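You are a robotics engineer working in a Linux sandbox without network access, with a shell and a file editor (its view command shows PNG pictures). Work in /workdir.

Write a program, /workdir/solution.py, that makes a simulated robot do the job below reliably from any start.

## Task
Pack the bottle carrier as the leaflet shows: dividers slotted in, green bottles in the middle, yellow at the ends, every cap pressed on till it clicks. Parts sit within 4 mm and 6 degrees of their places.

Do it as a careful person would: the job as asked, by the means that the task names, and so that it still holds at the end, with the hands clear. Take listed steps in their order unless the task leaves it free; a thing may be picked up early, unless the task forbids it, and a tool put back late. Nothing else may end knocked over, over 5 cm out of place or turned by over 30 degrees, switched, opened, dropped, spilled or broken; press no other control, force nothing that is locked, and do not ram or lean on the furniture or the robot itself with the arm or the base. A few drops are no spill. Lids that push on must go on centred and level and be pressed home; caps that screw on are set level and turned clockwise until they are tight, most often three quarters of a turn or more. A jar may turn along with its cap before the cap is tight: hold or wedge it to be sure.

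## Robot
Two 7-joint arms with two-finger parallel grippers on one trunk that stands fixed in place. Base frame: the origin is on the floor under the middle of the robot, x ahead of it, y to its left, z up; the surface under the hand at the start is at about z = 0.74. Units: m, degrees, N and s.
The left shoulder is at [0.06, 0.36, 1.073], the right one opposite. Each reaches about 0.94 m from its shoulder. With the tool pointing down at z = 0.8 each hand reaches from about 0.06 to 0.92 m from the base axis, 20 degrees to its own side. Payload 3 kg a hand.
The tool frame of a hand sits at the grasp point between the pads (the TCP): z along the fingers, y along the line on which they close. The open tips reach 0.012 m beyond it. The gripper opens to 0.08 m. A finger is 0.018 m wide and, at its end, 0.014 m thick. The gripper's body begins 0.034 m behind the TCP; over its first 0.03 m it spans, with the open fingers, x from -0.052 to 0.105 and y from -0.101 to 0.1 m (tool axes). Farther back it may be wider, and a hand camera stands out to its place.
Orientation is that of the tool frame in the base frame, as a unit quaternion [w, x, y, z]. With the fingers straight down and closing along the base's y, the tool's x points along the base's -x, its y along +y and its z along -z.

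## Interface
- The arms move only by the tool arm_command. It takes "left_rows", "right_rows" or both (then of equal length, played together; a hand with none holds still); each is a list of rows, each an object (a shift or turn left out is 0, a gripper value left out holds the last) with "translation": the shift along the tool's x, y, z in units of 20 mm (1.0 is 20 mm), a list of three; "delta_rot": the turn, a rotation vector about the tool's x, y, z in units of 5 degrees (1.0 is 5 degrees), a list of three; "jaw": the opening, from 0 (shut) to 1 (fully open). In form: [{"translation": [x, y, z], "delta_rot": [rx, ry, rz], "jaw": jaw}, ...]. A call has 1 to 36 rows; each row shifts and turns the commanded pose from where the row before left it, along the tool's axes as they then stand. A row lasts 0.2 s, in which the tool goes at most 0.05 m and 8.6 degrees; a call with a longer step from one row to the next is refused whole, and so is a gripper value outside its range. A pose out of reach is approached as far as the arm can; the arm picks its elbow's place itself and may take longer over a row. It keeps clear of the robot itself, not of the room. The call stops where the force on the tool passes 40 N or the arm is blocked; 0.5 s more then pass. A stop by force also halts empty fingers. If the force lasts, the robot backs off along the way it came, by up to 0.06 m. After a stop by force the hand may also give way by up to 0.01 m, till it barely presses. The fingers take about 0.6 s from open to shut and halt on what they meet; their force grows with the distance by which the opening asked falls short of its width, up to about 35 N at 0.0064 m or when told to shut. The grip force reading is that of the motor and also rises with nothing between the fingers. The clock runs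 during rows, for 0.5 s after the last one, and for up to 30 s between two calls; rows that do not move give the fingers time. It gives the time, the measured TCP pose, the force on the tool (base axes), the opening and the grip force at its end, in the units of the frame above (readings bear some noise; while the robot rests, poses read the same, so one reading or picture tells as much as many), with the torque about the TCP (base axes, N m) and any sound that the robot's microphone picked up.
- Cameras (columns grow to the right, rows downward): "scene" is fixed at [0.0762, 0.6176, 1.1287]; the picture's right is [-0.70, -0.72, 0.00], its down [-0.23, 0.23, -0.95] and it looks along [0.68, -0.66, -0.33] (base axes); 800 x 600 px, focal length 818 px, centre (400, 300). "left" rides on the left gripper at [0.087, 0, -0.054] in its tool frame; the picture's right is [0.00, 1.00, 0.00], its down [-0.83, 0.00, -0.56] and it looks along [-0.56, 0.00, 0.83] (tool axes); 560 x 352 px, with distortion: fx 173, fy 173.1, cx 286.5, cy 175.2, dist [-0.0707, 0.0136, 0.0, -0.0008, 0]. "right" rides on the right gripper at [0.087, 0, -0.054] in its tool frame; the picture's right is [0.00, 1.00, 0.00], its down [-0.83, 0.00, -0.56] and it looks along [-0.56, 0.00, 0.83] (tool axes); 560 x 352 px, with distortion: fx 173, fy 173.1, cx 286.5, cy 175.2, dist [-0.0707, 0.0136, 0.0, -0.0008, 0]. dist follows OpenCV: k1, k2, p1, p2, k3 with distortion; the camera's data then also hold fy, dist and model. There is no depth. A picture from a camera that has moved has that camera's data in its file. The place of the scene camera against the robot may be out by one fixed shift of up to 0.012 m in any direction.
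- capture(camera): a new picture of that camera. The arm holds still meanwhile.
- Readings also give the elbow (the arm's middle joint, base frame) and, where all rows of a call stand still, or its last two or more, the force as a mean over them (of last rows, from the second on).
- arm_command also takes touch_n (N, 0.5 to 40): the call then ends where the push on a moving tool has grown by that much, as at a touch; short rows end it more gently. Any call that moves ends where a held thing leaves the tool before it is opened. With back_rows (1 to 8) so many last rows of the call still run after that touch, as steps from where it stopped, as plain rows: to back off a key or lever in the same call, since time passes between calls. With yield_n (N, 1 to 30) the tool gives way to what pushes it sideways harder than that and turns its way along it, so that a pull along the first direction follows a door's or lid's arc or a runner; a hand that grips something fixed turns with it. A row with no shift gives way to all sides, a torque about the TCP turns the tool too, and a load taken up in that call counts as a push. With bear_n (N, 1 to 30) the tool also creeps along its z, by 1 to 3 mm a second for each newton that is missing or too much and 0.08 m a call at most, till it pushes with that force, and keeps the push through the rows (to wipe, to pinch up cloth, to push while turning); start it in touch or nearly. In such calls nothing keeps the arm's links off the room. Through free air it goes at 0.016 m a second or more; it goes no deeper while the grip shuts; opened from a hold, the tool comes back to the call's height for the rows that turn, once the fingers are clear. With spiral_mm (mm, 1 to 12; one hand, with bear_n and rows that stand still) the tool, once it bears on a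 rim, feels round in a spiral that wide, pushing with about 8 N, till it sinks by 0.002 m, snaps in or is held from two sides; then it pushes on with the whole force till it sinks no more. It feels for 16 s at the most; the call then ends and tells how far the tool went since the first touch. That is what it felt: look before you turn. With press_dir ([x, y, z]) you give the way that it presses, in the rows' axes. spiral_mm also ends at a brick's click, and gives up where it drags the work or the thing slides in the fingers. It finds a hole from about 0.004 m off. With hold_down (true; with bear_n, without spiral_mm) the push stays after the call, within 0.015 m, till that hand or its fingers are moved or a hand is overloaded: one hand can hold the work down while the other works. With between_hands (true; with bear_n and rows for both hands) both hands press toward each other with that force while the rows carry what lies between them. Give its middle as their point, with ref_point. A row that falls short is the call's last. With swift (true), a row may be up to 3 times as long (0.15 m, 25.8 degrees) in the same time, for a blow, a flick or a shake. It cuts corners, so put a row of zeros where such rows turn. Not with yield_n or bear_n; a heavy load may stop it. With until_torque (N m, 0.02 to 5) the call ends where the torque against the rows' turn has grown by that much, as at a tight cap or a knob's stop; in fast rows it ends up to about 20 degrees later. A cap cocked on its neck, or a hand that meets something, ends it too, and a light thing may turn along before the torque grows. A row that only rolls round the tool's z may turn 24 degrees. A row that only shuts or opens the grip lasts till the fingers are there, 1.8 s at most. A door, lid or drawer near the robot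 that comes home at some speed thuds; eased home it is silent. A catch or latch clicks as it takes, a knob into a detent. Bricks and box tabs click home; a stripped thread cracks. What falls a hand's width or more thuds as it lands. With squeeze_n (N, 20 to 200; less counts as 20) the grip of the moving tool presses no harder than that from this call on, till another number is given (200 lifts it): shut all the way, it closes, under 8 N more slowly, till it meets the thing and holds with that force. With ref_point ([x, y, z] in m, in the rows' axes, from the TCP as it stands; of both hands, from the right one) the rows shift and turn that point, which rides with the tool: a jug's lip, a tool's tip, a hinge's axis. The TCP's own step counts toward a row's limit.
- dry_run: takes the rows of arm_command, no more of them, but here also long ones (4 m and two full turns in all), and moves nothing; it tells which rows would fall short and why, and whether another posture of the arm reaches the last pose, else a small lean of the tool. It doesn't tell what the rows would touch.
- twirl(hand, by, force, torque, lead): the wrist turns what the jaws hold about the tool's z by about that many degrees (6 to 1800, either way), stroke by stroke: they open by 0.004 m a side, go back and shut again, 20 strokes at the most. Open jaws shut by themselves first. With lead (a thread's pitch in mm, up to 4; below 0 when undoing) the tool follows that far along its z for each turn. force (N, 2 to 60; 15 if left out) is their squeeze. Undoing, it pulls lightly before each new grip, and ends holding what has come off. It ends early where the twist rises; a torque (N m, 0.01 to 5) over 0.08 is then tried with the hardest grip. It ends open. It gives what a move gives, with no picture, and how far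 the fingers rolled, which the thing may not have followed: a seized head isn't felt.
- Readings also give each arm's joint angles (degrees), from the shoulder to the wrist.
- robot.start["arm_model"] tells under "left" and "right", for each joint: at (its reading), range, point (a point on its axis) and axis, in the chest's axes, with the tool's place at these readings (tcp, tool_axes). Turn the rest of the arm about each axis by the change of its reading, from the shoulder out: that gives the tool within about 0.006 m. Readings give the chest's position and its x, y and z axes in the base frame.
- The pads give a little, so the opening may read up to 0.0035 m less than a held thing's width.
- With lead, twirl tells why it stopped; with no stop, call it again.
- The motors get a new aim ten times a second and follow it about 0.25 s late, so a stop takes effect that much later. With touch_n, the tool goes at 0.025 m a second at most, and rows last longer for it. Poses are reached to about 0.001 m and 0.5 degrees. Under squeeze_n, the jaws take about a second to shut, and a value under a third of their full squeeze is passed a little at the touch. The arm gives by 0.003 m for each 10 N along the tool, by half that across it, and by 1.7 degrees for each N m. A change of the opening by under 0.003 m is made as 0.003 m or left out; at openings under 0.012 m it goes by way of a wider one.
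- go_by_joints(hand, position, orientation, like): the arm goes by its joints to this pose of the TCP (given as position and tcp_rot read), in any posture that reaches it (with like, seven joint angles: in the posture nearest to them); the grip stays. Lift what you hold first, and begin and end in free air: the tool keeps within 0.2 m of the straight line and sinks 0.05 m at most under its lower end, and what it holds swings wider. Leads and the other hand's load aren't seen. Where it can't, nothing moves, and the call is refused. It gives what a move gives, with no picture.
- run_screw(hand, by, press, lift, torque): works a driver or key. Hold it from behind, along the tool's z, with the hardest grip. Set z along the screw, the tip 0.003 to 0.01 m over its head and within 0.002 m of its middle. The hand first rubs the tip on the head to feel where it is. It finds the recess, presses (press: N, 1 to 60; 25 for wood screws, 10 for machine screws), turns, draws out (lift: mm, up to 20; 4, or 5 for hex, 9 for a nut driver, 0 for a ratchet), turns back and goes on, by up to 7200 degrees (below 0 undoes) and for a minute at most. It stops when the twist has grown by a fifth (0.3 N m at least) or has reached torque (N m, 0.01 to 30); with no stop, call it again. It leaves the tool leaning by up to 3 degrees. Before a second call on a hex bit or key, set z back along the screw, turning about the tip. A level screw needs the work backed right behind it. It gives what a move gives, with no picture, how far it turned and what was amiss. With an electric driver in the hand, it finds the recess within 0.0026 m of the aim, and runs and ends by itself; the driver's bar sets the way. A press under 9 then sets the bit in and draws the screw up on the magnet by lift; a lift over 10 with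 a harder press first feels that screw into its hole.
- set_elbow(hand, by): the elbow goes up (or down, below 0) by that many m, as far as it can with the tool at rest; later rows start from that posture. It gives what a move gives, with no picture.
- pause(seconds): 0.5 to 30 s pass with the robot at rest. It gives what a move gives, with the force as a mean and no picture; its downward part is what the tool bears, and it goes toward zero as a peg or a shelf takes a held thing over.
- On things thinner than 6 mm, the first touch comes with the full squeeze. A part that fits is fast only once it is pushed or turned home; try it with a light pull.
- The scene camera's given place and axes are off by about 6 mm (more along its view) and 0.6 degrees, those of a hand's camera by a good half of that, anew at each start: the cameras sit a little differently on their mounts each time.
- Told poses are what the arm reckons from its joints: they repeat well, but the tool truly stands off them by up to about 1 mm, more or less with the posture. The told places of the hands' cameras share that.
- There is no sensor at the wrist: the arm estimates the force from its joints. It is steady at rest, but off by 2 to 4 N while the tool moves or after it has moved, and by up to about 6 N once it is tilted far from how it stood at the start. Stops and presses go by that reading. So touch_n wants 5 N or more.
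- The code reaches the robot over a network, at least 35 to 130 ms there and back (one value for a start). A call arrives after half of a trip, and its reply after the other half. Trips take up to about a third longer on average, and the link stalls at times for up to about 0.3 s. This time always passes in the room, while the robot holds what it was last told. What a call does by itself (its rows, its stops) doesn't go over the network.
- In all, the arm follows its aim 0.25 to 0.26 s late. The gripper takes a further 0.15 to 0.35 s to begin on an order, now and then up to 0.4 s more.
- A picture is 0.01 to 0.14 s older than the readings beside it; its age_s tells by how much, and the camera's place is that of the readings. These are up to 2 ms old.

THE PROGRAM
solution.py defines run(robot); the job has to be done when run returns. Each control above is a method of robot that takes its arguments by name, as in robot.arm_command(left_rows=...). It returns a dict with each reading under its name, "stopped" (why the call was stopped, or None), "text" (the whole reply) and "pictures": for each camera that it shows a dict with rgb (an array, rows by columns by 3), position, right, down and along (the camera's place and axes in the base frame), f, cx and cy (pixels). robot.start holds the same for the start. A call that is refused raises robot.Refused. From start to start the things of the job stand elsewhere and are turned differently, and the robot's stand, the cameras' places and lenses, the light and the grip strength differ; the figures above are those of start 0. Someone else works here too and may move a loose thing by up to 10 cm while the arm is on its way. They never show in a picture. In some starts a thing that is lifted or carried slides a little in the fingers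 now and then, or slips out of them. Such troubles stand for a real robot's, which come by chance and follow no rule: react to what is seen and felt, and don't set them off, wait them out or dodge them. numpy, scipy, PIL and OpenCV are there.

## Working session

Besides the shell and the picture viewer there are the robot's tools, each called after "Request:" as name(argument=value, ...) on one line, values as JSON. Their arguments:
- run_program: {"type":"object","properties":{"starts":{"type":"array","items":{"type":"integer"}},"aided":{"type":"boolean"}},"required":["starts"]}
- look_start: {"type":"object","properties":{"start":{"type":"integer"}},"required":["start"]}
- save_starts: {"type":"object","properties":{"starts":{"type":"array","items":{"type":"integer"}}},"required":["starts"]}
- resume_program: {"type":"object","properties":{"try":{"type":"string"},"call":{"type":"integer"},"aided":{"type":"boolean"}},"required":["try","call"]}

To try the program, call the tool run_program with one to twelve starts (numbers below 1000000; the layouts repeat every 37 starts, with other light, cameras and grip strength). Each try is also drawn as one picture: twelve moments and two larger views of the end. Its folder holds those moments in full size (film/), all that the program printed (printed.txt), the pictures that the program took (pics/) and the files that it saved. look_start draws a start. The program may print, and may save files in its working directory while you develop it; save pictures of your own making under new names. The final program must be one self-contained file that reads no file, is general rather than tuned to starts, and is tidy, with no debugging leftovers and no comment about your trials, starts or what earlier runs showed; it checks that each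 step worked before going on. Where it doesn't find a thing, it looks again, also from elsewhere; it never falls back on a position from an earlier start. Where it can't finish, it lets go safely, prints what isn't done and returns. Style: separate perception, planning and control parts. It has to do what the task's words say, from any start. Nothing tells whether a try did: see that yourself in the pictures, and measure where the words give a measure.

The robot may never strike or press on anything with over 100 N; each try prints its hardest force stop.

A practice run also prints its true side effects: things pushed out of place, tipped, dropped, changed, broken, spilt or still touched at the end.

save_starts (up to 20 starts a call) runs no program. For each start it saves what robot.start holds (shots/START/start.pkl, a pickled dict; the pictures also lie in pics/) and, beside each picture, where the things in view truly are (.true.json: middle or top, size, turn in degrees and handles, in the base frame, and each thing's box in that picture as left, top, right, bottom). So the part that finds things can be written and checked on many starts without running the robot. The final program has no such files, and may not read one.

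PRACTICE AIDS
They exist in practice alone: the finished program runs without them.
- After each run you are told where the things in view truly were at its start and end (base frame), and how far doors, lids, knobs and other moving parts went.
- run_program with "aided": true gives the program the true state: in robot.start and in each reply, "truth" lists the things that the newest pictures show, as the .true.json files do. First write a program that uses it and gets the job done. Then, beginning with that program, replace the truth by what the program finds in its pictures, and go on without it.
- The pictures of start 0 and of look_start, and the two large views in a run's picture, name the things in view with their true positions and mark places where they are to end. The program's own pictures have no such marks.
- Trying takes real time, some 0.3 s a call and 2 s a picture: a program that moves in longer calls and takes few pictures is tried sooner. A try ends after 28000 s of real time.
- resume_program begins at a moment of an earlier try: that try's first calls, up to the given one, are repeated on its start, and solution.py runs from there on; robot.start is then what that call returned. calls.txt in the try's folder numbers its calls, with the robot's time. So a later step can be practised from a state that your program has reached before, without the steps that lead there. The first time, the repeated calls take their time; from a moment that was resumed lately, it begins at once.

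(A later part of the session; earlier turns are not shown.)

View /workdir/tmp/a.png

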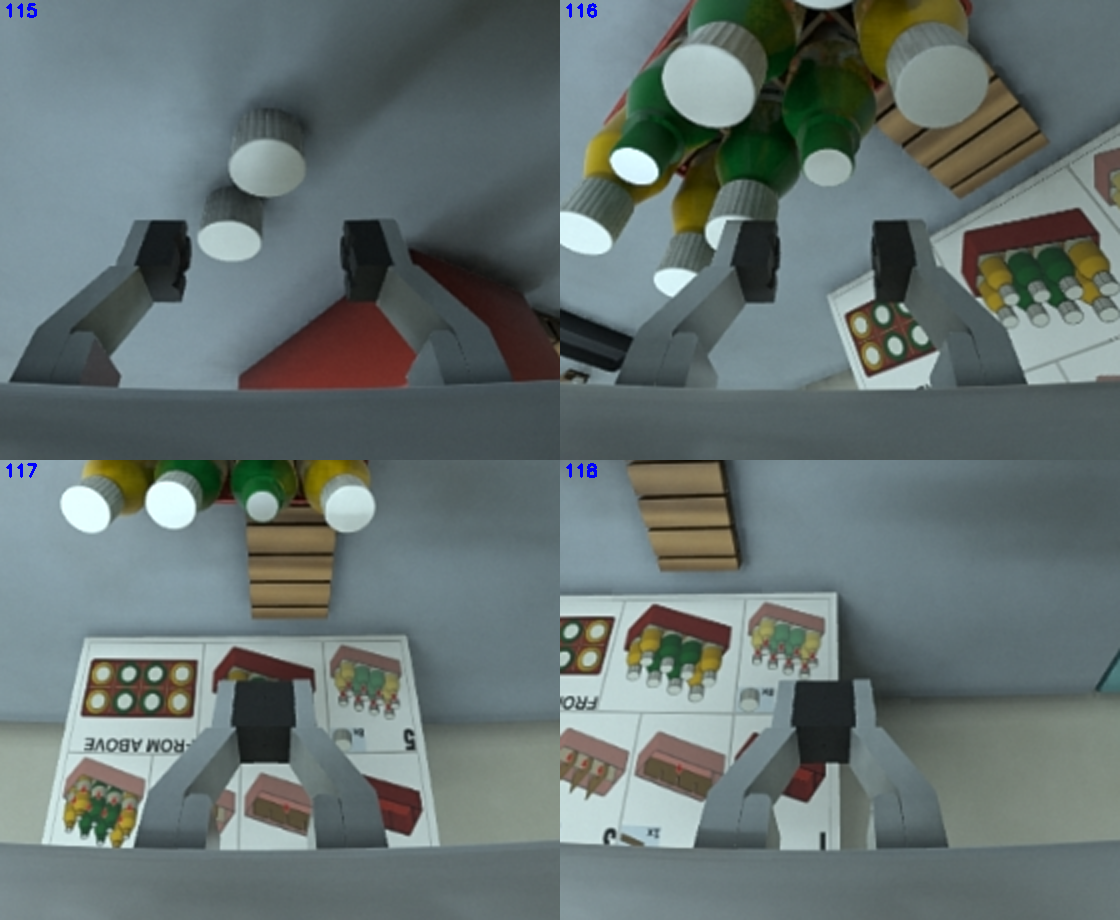

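```bash
cd /workdir && wc -l src/*.py && cat src/10_basics.py src/20_views.py src/21_outlines.py
```

```text
  177 src/10_basics.py
  180 src/20_views.py
  164 src/21_outlines.py
   98 src/22_search.py
  212 src/24_scene.py
  375 src/30_planning.py
  159 src/40_control.py
  371 src/50_job.py
 1736 total
"""Pack the bottle carrier: dividers, green bottles, yellow bottles, caps.

The file has five parts: sizes, perception, planning, control, and the job that ties them together.
Lengths are in metres and angles in degrees; places are in the base frame unless said otherwise.
"""
from collections import Counter, namedtuple
from contextlib import suppress
from dataclasses import dataclass, field
from functools import cached_property, lru_cache, partial
from itertools import product

import cv2
import numpy as np
from scipy.optimize import linear_sum_assignment
from scipy.spatial.transform import Rotation

# ======================================================================================
# Sizes and small geometry helpers
# ======================================================================================

TABLE = 0.74

CARRIER_HALF = np.array([0.0546, 0.1066])      # outer half width (x) and half length (y)
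CARRIER_HEIGHT = 0.0614
CARRIER_WALL = 0.004
CARRIER_TAPER = 0.002                          # how far the foot stands in from the rim
CARRIER_FLOOR = 0.004
CELL_PITCH = 0.052

DIVIDER_HEIGHT = 0.056
DIVIDER_THICKNESS = 0.003
RACK_HALF = np.array([0.068, 0.045])
RACK_FLOOR = 0.005
RACK_HEIGHT = 0.020
RACK_SLOTS = (-0.051, -0.017, 0.017, 0.051)    # nearest first; the last holds the long divider

BOTTLE_RADIUS = 0.022
BOTTLE_HEIGHT = 0.139
SHOULDER, COLLAR, NECK = 0.097, 0.116, 0.122   # heights at which these parts begin
COLLAR_RADIUS, NECK_RADIUS, FOIL_RADIUS = 0.013, 0.0101, 0.00925
LABEL_BAND = (0.026, 0.061)
CAP_RADIUS = 0.0145
CAP_HEIGHT = 0.022
CAP_OVERLAP = 0.017                            # how far a seated cap reaches down over the neck

BOTTLES, DIVIDERS = ("green", "yellow"), ("long", "short")
NAMES = {"green": "green bottle", "yellow": "yellow bottle", "long": "long divider", "short": "short divider",
         "cap": "cap", "carrier": "carrier", "rack": "divider rack"}
BOXES = {"carrier": (*CARRIER_HALF, CARRIER_HEIGHT), "rack": (*RACK_HALF, RACK_HEIGHT),
         "long": (DIVIDER_THICKNESS / 2, 0.102, DIVIDER_HEIGHT),
         "short": (DIVIDER_THICKNESS / 2, 0.050, DIVIDER_HEIGHT)}
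PROFILES = {"cap": ((0.0, CAP_HEIGHT), (CAP_RADIUS, CAP_RADIUS)),
            **dict.fromkeys(BOTTLES, ((0.0, SHOULDER, COLLAR, NECK, NECK + 1e-4, BOTTLE_HEIGHT),
                                      (BOTTLE_RADIUS,) * 2 + (COLLAR_RADIUS,) * 2 + (NECK_RADIUS,) * 2))}

FULL_OPENING = 0.08
FINGERTIP = 0.011                              # how far the tips reach beyond the TCP
UP = np.array([0.0, 0.0, 1.0])
POINTING_DOWN = np.diag([-1.0, 1.0, -1.0])


def turn(x=0.0, y=0.0, z=0.0):
    """Rotation matrix of a rotation vector given in degrees."""
    return cv2.Rodrigues(np.radians([x, y, z]))[0]


def turn_between(start, end):
    """Rotation vector in degrees, in the axes of start, that leads to end."""
    return np.degrees(Rotation.from_matrix(start.T @ end).as_rotvec())


def wrap(angle, around=0.0, period=360.0):
    return (angle - around + period / 2) % period - period / 2 + around


def unit(vectors):
    return vectors / np.maximum(np.linalg.norm(vectors, axis=-1, keepdims=True), 1e-12)


def ramp(values, zero, one):
    return np.clip((values - zero) / (one - zero), 0.0, 1.0)


@dataclass
class Pose:
    """A rigid frame: where its origin is and how its axes lie."""
    at: np.ndarray
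    axes: np.ndarray = field(default_factory=lambda: np.eye(3))

    @staticmethod
    def flat(x, y, yaw=0.0, z=TABLE):
        return Pose(np.array([x, y, z], float), turn(z=yaw))

    @staticmethod
    def hand(at, yaw, lean=0.0):
        """A tool pointing down; a positive lean raises its camera side."""
        return Pose(np.array(at, float), turn(z=yaw) @ POINTING_DOWN @ turn(y=lean))

    def __mul__(self, other):
        return Pose(self.at + self.axes @ other.at, self.axes @ other.axes)

    def inverse(self):
        return Pose(-self.axes.T @ self.at, self.axes.T)

    def world(self, points):
        return np.asarray(points) @ self.axes.T + self.at

    def local(self, points):
        return (np.asarray(points) - self.at) @ self.axes

    def shifted(self, x=0.0, y=0.0, z=0.0):
        """The same frame, moved along the base axes."""
        return Pose(self.at + [x, y, z], self.axes)

    def at_height(self, z):
        return self.shifted(z=z - self.at[2])

    def nudged(self, change):
        """The frame moved by (x, y, z in mm, turns about x, y, z in degrees) in its own axes."""
        return self * Pose(np.asarray(change[:3]) * 1e-3, turn(*change[3:]))

    @property
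    def xy(self):
        return self.at[:2]

    @property
    def yaw(self):
        """Heading of the y axis against the base's y."""
        return np.degrees(np.arctan2(-self.axes[0, 1], self.axes[1, 1]))

    @property
    def tilt(self):
        return np.degrees(np.arccos(np.clip(self.axes[2, 2], -1, 1)))


def distance(first, second):
    return float(np.linalg.norm(first.xy - second.xy))


@dataclass(eq=False)
class Thing:
    """A thing on the table. Its frame lies in the middle of its underside; a divider runs along y."""
    kind: str
    pose: Pose

    @property
    def height(self):
        return BOXES[self.kind][2] if self.kind in BOXES else PROFILES[self.kind][0][-1]

    @property
    def middle(self):
        return self.pose.world(UP * self.height / 2)

    @property
    def radius(self):
        """Of the smallest ball round the middle that holds the thing."""
        width = np.hypot(*BOXES[self.kind][:2]) if self.kind in BOXES else PROFILES[self.kind][1][0]
        return np.hypot(width, self.height / 2)

    def gap(self, points):
        """Distance of points from the thing; below zero inside it."""
        x, y, z = np.moveaxis(self.pose.local(points), -1, 0)
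        beyond = [np.maximum(-z, z - self.height)]
        if self.kind in BOXES:
            beyond += [np.abs(x) - BOXES[self.kind][0], np.abs(y) - BOXES[self.kind][1]]
        else:
            beyond += [np.hypot(x, y) - np.interp(z, *PROFILES[self.kind])]
        return np.linalg.norm(np.maximum(beyond, 0), axis=0) + np.minimum(np.max(beyond, axis=0), 0)

    def moved_to(self, pose):
        return Thing(self.kind, pose)


class Setback(Exception):
    """A step did not work; the job looks again and decides anew."""


# ======================================================================================
# Perception
# ======================================================================================

MOUNT = Pose(np.array([0.08665, 0.0, -0.0533]), turn(y=-34.19) @ turn(z=90.0))
MOUNT_SPREAD = (3.0, 3.0, 3.0, 0.6, 0.6, 0.6)
PAD_HALF_WIDTH, PAD_FRONT, PAD_BACK = 0.0084, 0.0101, -0.0052
PAD_THICKNESS_SIDE, PAD_THICKNESS_BACK = 0.0094, 0.0081

# Mixes of balanced red, green and blue in which a thing is brighter than what surrounds it.
CHANNELS = {"red": (1.0, -1.3, 0.3), "yellow": (0.0, 1.0, -1.0), "green": (-1.0, 1.0, 0.0),
            "brown": (0.0, 1.3, -1.5), "white": (0.0, 0.0, 1.0), "tinted": (0.0, 0.0, -1.0),
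            "dark": (-0.33, -0.33, -0.33)}

Curve = namedtuple("Curve", "view channel points pixels normals usable")
Fit = namedtuple("Fit", "values support count weakest")    # weakest: the support of the worst curve


def table_part(image):
    """Pixels of the part of a picture that mostly shows the table top."""
    return image[:210:3, ::3].reshape(-1, 3)


class Camera:
    """What is learnt about a hand's camera: its true seat on its mount, and its colour cast."""

    def __init__(self, picture):
        self.mount = MOUNT
        table = np.median(table_part(picture["rgb"]), axis=0)
        self.cast = (table / table.mean()).astype(np.float32)


class View:
    """One picture, with the tool's place and opening when it was taken."""

    def __init__(self, camera, picture, position, opening):
        self.camera, self.picture, self.opening = camera, picture, opening
        u, _, vt = np.linalg.svd(np.column_stack([picture[k] for k in ("right", "down", "along")]))
        self.tool = Pose(np.array(position, float), u @ vt @ MOUNT.axes.T)
        colour = picture["rgb"].astype(np.float32) / camera.cast
        table = table_part(colour)
        grey = table[np.ptp(table, axis=1) < 0.12 * table.max(axis=1)]
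        self.colour = colour / np.float32(np.median(grey if len(grey) > 100 else table))
        self._channels = {}

    @property
    def eye(self):
        return self.tool * self.camera.mount

    def project(self, points):
        """Pixels of points of any leading shape; those behind or far beside the lens go off the picture."""
        local = self.eye.local(points)
        depth = np.maximum(local[..., 2], 1e-4)
        x, y = np.clip(local[..., 0] / depth, -3, 3), np.clip(local[..., 1] / depth, -3, 3)
        k1, k2, p1, p2, k3 = self.picture["dist"]
        r2 = x * x + y * y
        gain = 1 + r2 * (k1 + r2 * (k2 + r2 * k3))
        column = self.picture["f"] * (x * gain + 2 * p1 * x * y + p2 * (r2 + 2 * x * x))
        row = self.picture["fy"] * (y * gain + p1 * (r2 + 2 * y * y) + 2 * p2 * x * y)
        return np.stack([column + self.picture["cx"] - 0.5, row + self.picture["cy"] - 0.5], axis=-1)

    def channel(self, name):
        """One of the mixes or, for "red hue" and the like, a mask, which does not fade in the shade."""
        if name.endswith(" hue"):
            return self.masks[name.removesuffix(" hue")]
        if name not in self._channels:
            self._channels[name] = self.colour @ np.float32(CHANNELS[name])
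        return self._channels[name]

    @cached_property
    def masks(self):
        """For each colour, how surely each pixel has it (0 to 1)."""
        colour = cv2.GaussianBlur(self.colour, (0, 0), 0.6)
        top = np.maximum(colour.max(axis=2), 0.2)
        warm, gold = (colour[..., 0] - colour[..., 1]) / top, (colour[..., 1] - colour[..., 2]) / top
        return {"red": ramp(warm, 0.22, 0.36) * ramp(gold - 0.2 * warm, 0.13, 0.06),
                "yellow": ramp(gold, 0.34, 0.44) * ramp(warm, -0.05, 0.08),
                "green": ramp(gold, 0.12, 0.24) * ramp(warm, -0.10, -0.22),
                "brown": (ramp(gold, 0.12, 0.19) * ramp(gold, 0.44, 0.36)
                          * ramp(warm, 0.08, 0.15) * ramp(warm, 0.45, 0.36)),
                "plain": ramp(np.hypot(warm, gold), 0.24, 0.14)}

    @cached_property
    def open_area(self):
        """1 where the picture shows the room, 0 on the gripper and at the border."""
        area = np.zeros(self.colour.shape[:2], np.float32)
        area[3:-3, 3:-3] = 1
        inner = self.opening / 2
        sections = [(0.0105, 0.009, 0.0, 0.0145), (-0.006, 0.009, 0.0, 0.0155),
                    (-0.025, 0.011, 0.009, 0.027), (-0.036, 0.011, 0.009, 0.027)]
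        blocks = [[(sx * x, side * (inner + y), z) for z, x, *ys in pair for y in ys for sx in (-1, 1)]
                  for pair in zip(sections, sections[1:]) for side in (-1, 1)]
        for block in blocks:
            pixels = self.project(self.tool.world(block)).round().astype(np.int32)
            cv2.fillConvexPoly(area, cv2.convexHull(pixels), 0)
        area[int(self.project(self.tool.world([0.018, 0.0, -0.034]))[1]):] = 0
        return cv2.erode(area, np.ones((3, 3)))

    @staticmethod
    def read(image, pixels):
        """Image values at pixels of any leading shape; 0 off the picture."""
        flat = pixels.reshape(-1, 2).astype(np.float32)
        rows = np.pad(flat, ((0, -len(flat) % 256), (0, 0))).reshape(-1, 256, 2)
        return cv2.remap(image, rows, None, cv2.INTER_LINEAR).ravel()[:len(flat)].reshape(pixels.shape[:-1])

    def from_above(self, height, *images):
        """The images redrawn on the search grid, for the plane at this height over the table."""
        pixels = self.project(GRID + (TABLE + height) * UP).astype(np.float32)
        return [cv2.remap(image, pixels, None, cv2.INTER_LINEAR) for image in images]

    def hidden(self, points, things):
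        """Which of the points lie behind one of the things."""
        eye = self.eye.at
        rays = points[:, None] + np.arange(0.003, 0.3, 0.006)[:, None] * unit(eye - points)[:, None]
        before_eye = ((eye - rays) * (eye - points)[:, None]).sum(axis=-1) > 0
        blocked = np.zeros(len(points), bool)
        for thing in things:
            near = before_eye & (np.linalg.norm(rays - thing.middle, axis=-1) < thing.radius + 0.002)
            if near.any():
                blocked[np.nonzero(near)[0][thing.gap(rays[near]) < 0.001]] = True
        return blocked

    def curve(self, channel, points, along, outward, usable=True, on_gripper=False):
        """Picture of an edge, across which the channel drops outward; with no channel, any step will do."""
        pixels, ahead, outside = self.project(np.stack([points, points + 2e-4 * along, points + 2e-4 * outward]))
        normals = unit(ahead - pixels)[:, ::-1] * [1, -1]
        normals *= np.where(((outside - pixels) * normals).sum(axis=1) < 0, -1, 1)[:, None]
        in_sight = np.ones(len(pixels), bool) if on_gripper else self.read(self.open_area, pixels) > 0.99
        return Curve(self, channel, points, pixels, normals, in_sight & usable)


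def find_edges(curve, reach, least_step=0.07):
    """Search along the normals for the drop of the channel; gives the pixels and which were found."""
    steps = np.arange(-reach - 1.5, reach + 1.51, 0.5)
    sideways = curve.normals[:, ::-1] * [1, -1]
    line = curve.pixels[:, None] + steps[:, None] * curve.normals[:, None]
    image = curve.view.channel(curve.channel or "white")
    profile = np.mean([View.read(image, line + k * sideways[:, None]) for k in (-0.8, 0, 0.8)], axis=0)
    drop, places = profile[:, :-4] - profile[:, 4:], steps[2:-2]
    if curve.channel is None:
        drop = np.abs(drop)
    inner = drop[:, 1:-1]
    peaks = (inner >= drop[:, :-2]) & (inner >= drop[:, 2:])
    best = np.argmax(inner * peaks * np.exp(-0.5 * (places[1:-1] / reach) ** 2), axis=1)
    rows = np.arange(len(best))
    before, peak, after = drop[rows, best], drop[rows, best + 1], drop[rows, best + 2]
    fine = np.clip(0.25 * (before - after) / np.minimum(before - 2 * peak + after, -1e-6), -0.5, 0.5)
    found = curve.usable & peaks[rows, best] & (peak > least_step)
    return curve.pixels + (places[best + 1] + fine)[:, None] * curve.normals, found


def fit_outline(model, spread, reaches, others=()):
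    """Find the values, about zero within spread, at which the model's curves lie on picture edges."""
    prior = np.asarray(spread, float) ** -2
    values = np.zeros(len(prior))
    for reach in reaches:
        curves = [curve._replace(usable=curve.usable & ~curve.view.hidden(curve.points, others))
                  for curve in model(values)]
        edges, found = map(np.concatenate, zip(*[find_edges(curve, reach) for curve in curves]))
        normals = np.concatenate([curve.normals for curve in curves])

        def misfit(trial):
            pixels = np.concatenate([curve.pixels for curve in model(trial)])
            return ((pixels - edges) * normals).sum(axis=1)[found]

        error = misfit(values)
        slopes = np.column_stack([(misfit(values + step) - error) / 0.02 for step in 0.02 * np.eye(len(values))])
        for scale in (0.6 * reach, 0.3 * reach, 0.2 * reach, 0.15 * reach):
            weights = 2.0 / (1 + (error / scale) ** 2)
            change = -np.linalg.solve(slopes.T @ (slopes * weights[:, None]) + np.diag(prior),
                                      slopes.T @ (weights * error) + prior * values)
            values, error = values + change, error + slopes @ change
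    close = found.copy()
    close[found] = np.abs(error) < 0.4 * reaches[-1]
    usable = np.array([curve.usable.sum() for curve in curves])
    hits = np.array([part.sum() for part in np.split(close, np.cumsum([len(curve.pixels) for curve in curves])[:-1])])
    weakest = (hits / np.maximum(usable, 1))[usable >= 5].min(initial=1.0)
    return Fit(values, hits.sum() / max(usable.sum(), 1), hits.sum(), weakest)


# ---- Outlines of the things --------------------------------------------------------------

def straight_edge(view, channel, frame, start, end, outward, count, **options):
    points = frame.world(np.linspace(start, end, count))
    along = frame.axes @ unit(np.subtract(end, start))
    return view.curve(channel, points, along, frame.axes @ outward, **options)


def pad_outline(view):
    curves = []
    for side in (-1, 1):
        x, near, far, flank, back = (PAD_HALF_WIDTH, *(side * (view.opening / 2 + depth) for depth in
                                                       (0.0025, 0.0065, PAD_THICKNESS_SIDE, PAD_THICKNESS_BACK)))
        edges = [((x, near, PAD_FRONT), (x, far, PAD_FRONT), (0, 0, 1)),
                 ((-x, near, PAD_BACK), (-x, far, PAD_BACK), (-1, 0, 0)),
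                 ((x, flank, PAD_FRONT - 0.002), (x, flank, PAD_BACK + 0.002), (0, side, 0)),
                 ((x - 0.003, back, PAD_BACK), (0.002 - x, back, PAD_BACK), (0, side, 0))]
        curves += [straight_edge(view, "dark", view.tool, *edge, 4, on_gripper=True) for edge in edges]
    return curves


def carrier_outline(view, carrier, with_foot=True):
    """The outer edge of the rim where it borders on the background; on the sides that face the eye, the foot."""
    pose = carrier.pose
    eye = pose.local(view.eye.at)
    curves = []
    for axis, side in product((0, 1), (-1, 1)):
        outward, along = side * np.eye(3)[axis], np.eye(3)[1 - axis]
        sight = unit(np.array([CARRIER_HALF[axis] - side * eye[axis], eye[2] - CARRIER_HEIGHT]))
        rim = (outward * (CARRIER_HALF[axis] - 0.001 * (1 - sight[1]))
               + UP * (CARRIER_HEIGHT - 0.001 * (1 - abs(sight[0]))))
        foot = outward * (CARRIER_HALF[axis] - CARRIER_TAPER)
        reach = along * (CARRIER_HALF[1 - axis] - 0.009)
        curves += [straight_edge(view, "red", pose, rim - reach, rim + reach, outward, 24 - 10 * axis,
                                 usable=sight[0] > -0.01),
                   straight_edge(view, "red hue", pose, foot - reach, foot + reach, outward, 12 - 5 * axis,
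                                 usable=with_foot and sight[0] < -0.15)]
    return curves


def facing_sides(view, thing):
    """For each upright side of a box, given as (axis, sign): whether it faces the eye."""
    eye = thing.pose.local(view.eye.at)
    return {(axis, side): side * eye[axis] > BOXES[thing.kind][axis] for axis, side in product((0, 1), (-1, 1))}


def box_ends(view, thing, low=0.45):
    """The upright edges that bound a box against what lies behind it, from this share of its height up."""
    (*half, height), facing = BOXES[thing.kind], facing_sides(view, thing)
    return [straight_edge(view, "brown", thing.pose, *([x * half[0], y * half[1], z * height] for z in (0.94, low)),
                          unit(np.array([x, y, 0.0])), round(11 * (1 - low)), usable=facing[0, x] != facing[1, y])
            for x, y in product((-1, 1), repeat=2)]


def box_sides(view, thing, at_foot):
    """The long edges that bound a box against what lies behind it: at its far top, or at its near foot."""
    *half, height = BOXES[thing.kind]
    curves = []
    for (axis, side), faces in facing_sides(view, thing).items():
        outward, reach = side * np.eye(3)[axis], np.eye(3)[1 - axis] * (half[1 - axis] - 0.004)
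        middle = outward * half[axis] + UP * height * (not at_foot)
        if half[1 - axis] > 0.01:
            curves.append(straight_edge(view, "brown", thing.pose, middle - reach, middle + reach,
                                        -UP if at_foot else outward, 14, usable=faces == at_foot))
    return curves


def box_outline(view, thing):
    return box_ends(view, thing) + box_sides(view, thing, at_foot=False)


def held_divider_outline(view, divider):
    curves = box_ends(view, divider, 0.06) + box_sides(view, divider, at_foot=True)
    return curves + [curve._replace(channel="brown hue") for curve in curves]


def round_edge(view, channel, pose, heights, radii, angles, upright, sign=1, **options):
    """Points on a round thing, at angles counted from the side of the eye, on a flank or on a rim."""
    eye = pose.local(view.eye.at)
    heights, radii, angles = np.broadcast_arrays(heights, radii, np.radians(angles) + np.arctan2(eye[1], eye[0]))
    outward = np.stack([np.cos(angles), np.sin(angles), 0 * angles], axis=-1)
    points = outward * radii[:, None] + UP * heights[:, None]
    along = unit(np.gradient(points, axis=0)) if upright else np.cross(UP, outward)
    return view.curve(channel, pose.world(points), along @ pose.axes.T, sign * outward @ pose.axes.T, **options)


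def flanks(view, channel, thing, low, high, count, usable=True, **options):
    """The two sides of a round thing between two heights."""
    heights = np.linspace(low, high, count)
    radii = np.interp(heights, *PROFILES[thing.kind])
    eye = thing.pose.local(view.eye.at)
    cosine = (radii[0] + (radii[-1] - radii[0]) / (high - low) * (eye[2] - low)) / max(np.hypot(*eye[:2]), 1e-6)
    angle = np.degrees(np.arccos(np.clip(cosine, -1, 1)))
    return [round_edge(view, channel, thing.pose, heights, radii, side * angle, True,
                       usable=usable and abs(cosine) < 0.9, **options) for side in (-1, 1)]


def foil_outline(view, bottle, **options):
    return [round_edge(view, "white", bottle.pose, BOTTLE_HEIGHT, FOIL_RADIUS, np.linspace(-120, 120, 17), False,
                       **options)]


def bottle_outline(view, bottle, **options):
    return [*foil_outline(view, bottle, **options),
            *flanks(view, bottle.kind, bottle, LABEL_BAND[1] + 0.008, SHOULDER - 0.003, 5, **options),
            *flanks(view, bottle.kind, bottle, SHOULDER + 0.003, COLLAR - 0.004, 4, **options)]


def held_bottle_outline(view, bottle):
    arc = np.linspace(-50, 50, 9)
    return [*bottle_outline(view, bottle, on_gripper=True),
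            round_edge(view, bottle.kind, bottle.pose, 0.001, BOTTLE_RADIUS, arc, False),
            round_edge(view, "tinted", bottle.pose, LABEL_BAND[1], BOTTLE_RADIUS + 0.0004, arc, False)]


def cap_outline(view, cap):
    return [round_edge(view, "white", cap.pose, CAP_HEIGHT, CAP_RADIUS - 0.0004, np.arange(0, 360, 20), False)]


def held_cap_outline(view, cap):
    rim = partial(round_edge, view, None, cap.pose, upright=False, on_gripper=True)
    return [rim(0.0, CAP_RADIUS, np.linspace(-55, 55, 13)),
            rim(CAP_HEIGHT, CAP_RADIUS - 0.0001, np.linspace(-60, 60, 11)),
            rim(CAP_HEIGHT - 0.0005, CAP_RADIUS - 0.0005, np.linspace(105, 255, 13)),
            *flanks(view, "white", cap, 0.008, CAP_HEIGHT - 0.003, 5, on_gripper=True)]


OUTLINES = {"carrier": carrier_outline, "cap": cap_outline, **dict.fromkeys(BOTTLES, bottle_outline),
            **dict.fromkeys(("rack", *DIVIDERS), box_outline)}
HELD_OUTLINES = {"cap": held_cap_outline, **dict.fromkeys(BOTTLES, held_bottle_outline),
                 **dict.fromkeys(DIVIDERS, held_divider_outline)}


def refine(things, views, spread, reaches=(6, 3, 2), others=(), outline=None):
    """Fit things that move as one. The spread tells how far the first may be off: x, y, z in mm and three turns."""
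    free, lead = np.nonzero(spread)[0], things[0].pose
    riders = [lead.inverse() * thing.pose for thing in things]

    def placed(values):
        pose = lead.nudged(np.bincount(free, values, 6))
        return [thing.moved_to(pose * rider) for thing, rider in zip(things, riders)]

    def model(values):
        return [curve for thing in placed(values) for view in views
                for curve in (outline or OUTLINES[thing.kind])(view, thing)]

    fit = fit_outline(model, np.asarray(spread)[free], reaches, others)
    return placed(fit.values)[0].pose, fit


def calibrate_hand_camera(camera, views, carrier):
    """Find how the camera truly sits on its hand, from the pads and the carrier's rim in several views."""
    def placed(values):
        camera.mount = MOUNT.nudged(values[:6])
        return carrier.moved_to(carrier.pose.nudged([*values[6:9], 0, 0, values[9]]))

    def model(values):
        moved = placed(values)
        return [curve for view in views for curve in carrier_outline(view, moved, with_foot=False) + pad_outline(view)]

    fit = fit_outline(model, (*MOUNT_SPREAD, 30, 30, 1, 10), (14, 10, 6, 3, 2))
    return placed(fit.values).pose.at_height(TABLE), fit
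```

```bash
cd /workdir && cat src/22_search.py src/24_scene.py
```

```text
# ---- Searching the table top -------------------------------------------------------------

GRID_STEP = 0.003
GRID = np.stack(np.meshgrid(np.arange(0.24, 0.95, GRID_STEP), np.arange(-0.58, 0.58, GRID_STEP), 0.0,
                            indexing="ij"), axis=-1)[:, :, 0].astype(np.float32)


def colour_map(views, colour, height):
    """For each spot at this height over the table: how surely it lies inside a thing of this colour."""
    shown = seen = 0.0
    for view in views:
        own, plain, sight = view.from_above(height, view.masks[colour], view.masks["plain"], view.open_area)
        shown, seen = shown + sight * own, seen + sight * np.maximum(own, plain)
    return (shown / (seen + 0.3)) ** 2


def stencil(inside, yaw=0.0, reach=0.14):
    """Filter kernel that averages over the spots, given in a turned frame, for which inside(x, y) holds."""
    steps = np.arange(-round(reach / GRID_STEP), round(reach / GRID_STEP) + 1) * GRID_STEP
    spots = np.stack(np.meshgrid(steps, steps, indexing="ij"), axis=-1) @ turn(z=yaw)[:2, :2]
    kernel = inside(spots[..., 0], spots[..., 1]).astype(np.float32)
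    return kernel / kernel.sum()


def band(half, inner, outer, x0=0.0):
    """The strip round a rectangle, from inner to outer beyond its edge."""
    def inside(x, y):
        beyond = np.maximum(np.abs(x - x0) - half[0], np.abs(y) - half[1])
        return (beyond > inner) & (beyond <= outer)
    return inside


def ring(inner, outer):
    return stencil(lambda x, y: (np.hypot(x, y) >= inner) & (np.hypot(x, y) < outer), reach=0.033)


def sweep(image, kernel):
    return cv2.filter2D(image, -1, kernel, borderType=cv2.BORDER_CONSTANT)


def best_pose(score_at, yaws):
    scores = np.array([score_at(yaw) for yaw in yaws])
    which, row, column = np.unravel_index(scores.argmax(), scores.shape)
    return Pose.flat(*GRID[row, column, :2], yaws[which]), float(scores.max())


def peaks(scores, least, apart):
    """Spots of the highest scores, best first."""
    scores, found = scores.copy(), []
    while scores.max() > least:
        spot = GRID[np.unravel_index(scores.argmax(), scores.shape)]
        found.append((Pose.flat(*spot[:2]), float(scores.max())))
        scores[np.linalg.norm(GRID - spot, axis=-1) < apart] = 0
    return found


def search_carrier(views):
    red = colour_map(views, "red", CARRIER_HEIGHT - 0.002) + colour_map(views, "red", 0.01)
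    return best_pose(lambda yaw: sweep(red / 2, stencil(band(CARRIER_HALF, -0.012, 0.0), yaw)
                                       - stencil(band(CARRIER_HALF, 0.0, 0.012), yaw)), range(-90, 90, 4))


def search_rack(views, dividers, carrier):
    """Gives the pose of the rack; dividers tells what should stand in its slots."""
    body, top = (colour_map(views, "brown", height) * (carrier.gap(GRID + TABLE * UP) > 0)
                 for height in (RACK_HEIGHT - 0.004, DIVIDER_HEIGHT - 0.004))
    boards = [(BOXES[divider.kind], x) for divider, x in zip(dividers, RACK_SLOTS)]

    def score_at(yaw):
        score = sweep(body, stencil(band(RACK_HALF, -0.012, 0.0), yaw) - stencil(band(RACK_HALF, 0.0, 0.012), yaw))
        for box, x in boards:
            score += sweep(top, stencil(band(box, -1, 0.001, x), yaw) - stencil(band(box, 0.008, 0.016, x), yaw)) / 2
        return score
    return best_pose(score_at, range(-60, 61, 4))


def search_bottles(views, colour, floor=0.0):
    base, body, neck = (colour_map(views, colour, floor + height) for height in (0.012, 0.08, 0.128))
    disc, around = ring(0.0, BOTTLE_RADIUS - 0.004), ring(BOTTLE_RADIUS + 0.003, BOTTLE_RADIUS + 0.009)
    parts = (sweep(base, disc - 0.5 * around), sweep(body, disc - 0.5 * around),
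             sweep(neck, ring(0.0, 0.009) - 0.5 * ring(0.014, 0.022)))
    return peaks(np.cbrt(np.prod(np.maximum(parts, 0), axis=0)), 0.1, 2 * BOTTLE_RADIUS - 0.006)


def search_caps(views, height=CAP_HEIGHT):
    """Spots where a plain disc at this height is brighter than what lies round it."""
    headings = [unit(np.array([np.cos(angle), np.sin(angle)])) for angle in np.arange(10) * np.pi / 5]
    inner, outer = ([stencil(lambda x, y: np.hypot(x - radius * dx, y - radius * dy) < 0.0035, reach=0.024)
                     for dx, dy in headings] for radius in (0.009, 0.019))
    total = seen = 0.0
    for view in views:
        light, plain, sight = view.from_above(height, view.channel("white"), view.masks["plain"], view.open_area)
        drops = np.sort([1 - sweep(light, out) / (sweep(light, within) + 0.05) for within, out in zip(inner, outer)], 0)
        weight = sweep(plain * sight, ring(0.0, CAP_RADIUS)) ** 4
        total, seen = total + weight * ramp(drops[1:4].mean(axis=0), 0.08, 0.25), seen + weight
    return peaks(total / (seen + 0.5), 0.1, 2 * CAP_RADIUS - 0.004)


# ---- What is known of the scene ----------------------------------------------------------

ON_TABLE = (10, 10, 0, 0, 0, 0)        # spreads for refine: sliding, and sliding with turning
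ON_TABLE_TURNED = (10, 10, 0, 0, 0, 5)
LEAST_HELD_SUPPORT = {"cap": 0.72, **dict.fromkeys((*BOTTLES, *DIVIDERS), 0.5)}


@dataclass(eq=False)
class Seat:
    kind: str
    place: Pose        # in the carrier's frame
    filled: bool = False
    clicked: bool = False

    @property
    def done(self):
        return self.filled and (self.clicked or self.kind != "cap")


def leaflet_seats():
    """The places of all parts, in the order of the leaflet."""
    cells = [(x * CELL_PITCH, y * CELL_PITCH) for y in (0.5, -0.5, 1.5, -1.5) for x in (0.5, -0.5)]
    return [Seat("long", Pose.flat(0, 0, 0, CARRIER_FLOOR)),
            *(Seat("short", Pose.flat(0, y * CELL_PITCH, 90, CARRIER_FLOOR)) for y in (0, 1, -1)),
            *(Seat("green" if abs(y) < CELL_PITCH else "yellow", Pose.flat(x, y, 0, CARRIER_FLOOR)) for x, y in cells),
            *(Seat("cap", Pose.flat(x, y, 0, CARRIER_FLOOR + BOTTLE_HEIGHT - CAP_OVERLAP)) for x, y in cells)]


class Scene:
    def __init__(self):
        self.carrier = Thing("carrier", Pose.flat(0, 0))
        self.rack = Thing("rack", Pose.flat(0, 0))
        self.slots = [Thing(kind, self.rack.pose * Pose.flat(x, 0, 0, RACK_FLOOR))
                      for kind, x in zip(("short", "short", "short", "long"), RACK_SLOTS)]
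        self.loose = []
        self.seats = leaflet_seats()
        self.homes = {}        # where the carrier and the rack stood at first
        self.failed_picks = []

    @property
    def racked(self):
        """The dividers that are not in the carrier yet; they leave the rack from its far end."""
        return self.slots[:len(self.open_seats(*DIVIDERS))]

    def seated(self, seat):
        return Thing(seat.kind, self.carrier.pose * seat.place)

    @property
    def packed(self):
        return [self.seated(seat) for seat in self.seats if seat.filled]

    def open_seats(self, *kinds):
        return [seat for seat in self.seats if not seat.filled and seat.kind in (kinds or NAMES)]

    def things(self, *without):
        everything = [self.carrier, self.rack, *self.racked, *self.loose, *self.packed]
        return [thing for thing in everything if thing not in without]

    def move_rack(self, pose):
        change = pose * self.rack.pose.inverse()
        for thing in (self.rack, *self.racked):
            thing.pose = change * thing.pose

    def remove(self, thing):
        self.loose = [other for other in self.loose if other is not thing]


def best_views(views, thing, others, count=4):
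    """The nearest views that have the thing's top in sight."""
    top = thing.pose.world([UP * thing.height])

    def drawback(view):
        covered = view.read(view.open_area, view.project(top))[0] < 0.5 or view.hidden(top, others)[0]
        return np.linalg.norm(view.eye.at - top) + covered
    return sorted(views, key=drawback)[:count]


def carrier_in(scene, views, in_front=(), spread=(5, 5, 0, 0, 0, 2)):
    """The carrier's pose as these views show it, or None if it is not about where it is thought to be."""
    others = [*(thing for thing in (*scene.loose, *scene.packed) if thing.kind not in DIVIDERS), *in_front]
    pose, fit = refine([scene.carrier], views, spread, (7, 4, 2.5), others)
    return pose if fit.support > 0.6 and fit.count >= 12 and (fit.weakest > 0.3 or len(views) > 1) else None


def track_carrier(scene, views, in_front=(), **options):
    pose = carrier_in(scene, views, in_front, **options)
    scene.carrier.pose = pose or scene.carrier.pose
    return pose is not None


def find_carrier(scene, views, in_front=()):
    """Keep the carrier's pose if the views bear it out, or else search for it."""
    for searching in (False, True):
        if searching:
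            scene.carrier.pose = search_carrier(views)[0]
        if track_carrier(scene, best_views(views, scene.carrier, []), in_front, spread=ON_TABLE_TURNED):
            return True
    return False


def find_rack(scene, views):
    pose, score = search_rack(views, scene.racked, scene.carrier)
    if score < 0.2:
        return False
    scene.move_rack(pose)
    if scene.racked:
        lead = scene.racked[0]
        pose, _ = refine(scene.racked, best_views(views, lead, []), ON_TABLE_TURNED, (5, 3, 2),
                         [scene.carrier, *scene.loose, *scene.packed])
        scene.move_rack(pose * lead.pose.inverse() * scene.rack.pose)
    return True


def confirmed(candidates, views, others, least_support):
    """Those of the candidates whose outline is really in the pictures, the clearest first."""
    ranked = []
    for thing in candidates:
        thing.pose, fit = refine([thing], best_views(views, thing, others), ON_TABLE, (10, 6, 4, 3), others)
        if fit.support >= least_support and fit.count >= 14:
            ranked.append((fit.support, thing))
    found = []
    for _, thing in sorted(ranked, key=lambda pair: -pair[0]):
        if all(other.gap(thing.middle) > 0.008 for other in (*found, *others)):
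            found.append(thing)
    return found


def seen_in_seat(scene, seat, views):
    """Whether the top of a bottle or a cap shows at its place in the carrier."""
    thing = scene.seated(seat)
    _, fit = refine([thing], best_views(views, thing, []), (2, 2, 0, 0, 0, 0), (4, 3, 2),
                    outline=cap_outline if seat.kind == "cap" else foil_outline)
    return fit.support > 0.5 and fit.count >= 14


def read_scene(scene, views):
    """Find everything anew; gives the kinds of the things that should be about but were not found."""
    scene.loose = []
    missing = [] if find_carrier(scene, views) else ["carrier"]
    for kind in (*BOTTLES, "cap"):
        seats, others = scene.open_seats(kind), [scene.carrier, *scene.packed, *scene.loose]
        if not seats:
            continue
        spots = search_caps(views) if kind == "cap" else search_bottles(views, kind)
        candidates = [Thing(kind, pose) for pose, _ in spots if all(other.gap(pose.at + 0.01 * UP) > 0 for other in others)]
        found = confirmed(candidates[:len(seats) + 8], views, others, 0.45)[:len(seats)]
        if len(found) < len(seats) and scene.open_seats()[0].kind == kind:
            for seat in seats:
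                seat.filled = seen_in_seat(scene, seat, views)
        scene.loose += found
        missing += [kind] * (len(scene.open_seats(kind)) - len(found))
    return missing + ([] if find_rack(scene, views) else ["rack"])


def locate(scene, thing, views):
    """Correct the pose of a thing from close views; False if it is not about where it was.

    A divider may have slid along its slot. Its top hardly shows against the rack, so its ends have to bear it out.
    """
    others, board = scene.things(thing, scene.rack, *scene.racked), thing.kind in DIVIDERS
    for slide in (0, -12, 12, -24, 24) if board else (0,):
        start = thing.moved_to(thing.pose.nudged((0, slide, 0, 0, 0, 0)))
        pose, fit = refine([start], views, ON_TABLE_TURNED if board else ON_TABLE, (9, 5, 3), others)
        if board:
            _, fit = refine([thing.moved_to(pose)], views[:1], (0.5, 0.5, 0, 0, 0, 0), (3,), others, box_ends)
        if fit.support > 0.55 and fit.count >= 5:
            thing.pose = pose
            return True
    return False


def locate_neck(view, bottle, in_front):
    """Where the mouth of a packed bottle is, or None if its foil is not seen."""
    pose, fit = refine([bottle], [view], (4, 4, 0, 0, 0, 0), (8, 4, 2), in_front, foil_outline)
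    return pose.world(UP * BOTTLE_HEIGHT) if fit.count >= 8 else None


def measure_held(view, thing, tool, doubted, others=()):
    """The pose of a held thing, or None if it is not seen.

    The jaws leave it free only to slide along the pads and to turn about the line on which they close.
    Unless its pose is doubted, it counts as having slipped only where that explains the picture clearly better.
    """
    grip, board = thing.pose.local(tool.at), thing.kind in DIVIDERS
    along, about = np.eye(3)[[1, 0] if board else [0, 1]]

    def attempt(slide, sink, angle, play=(8, 8, 10), reaches=(7, 4, 3)):
        axes = turn(*(angle * about))
        start = thing.pose * Pose(grip - axes @ grip + 1e-3 * (slide * along - sink * UP), axes)
        spread = (*(play[0] * along + 0.5 * about + play[1] * UP), *(play[2] * about))
        return refine([thing.moved_to(start)], [view], spread, reaches, others, HELD_OUTLINES[thing.kind])

    pose, fit = attempt(0, 0, 0, (2, 0.7, 0.3), (4, 3))
    if fit.support < 0.9 or doubted:
        starts = [(0, 0, 0)] if fit.support > 0.6 else product((0, -12, 12, -24, 24) if board else (0, -6, 6),
                                                               (0, 7), (0, -10, 10))
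        slipped, better = max((attempt(*start) for start in starts), key=lambda result: result[1].count)
        if better.count > (1.05 if doubted else 1.2) * fit.count and better.support > LEAST_HELD_SUPPORT[thing.kind]:
            return slipped
    return pose if fit.support > 0.55 else None


def measure_from_aside(scene, view, held, tool, doubted):
    """The pose of a held divider from the other hand's view, set against the carrier so that arm errors cancel."""
    carrier = carrier_in(scene, [view], [held])
    if carrier is None:
        return None
    error = carrier * scene.carrier.pose.inverse()
    pose = measure_held(view, held.moved_to(error * held.pose), error * tool, doubted, scene.loose)
    return pose and error.inverse() * pose
```

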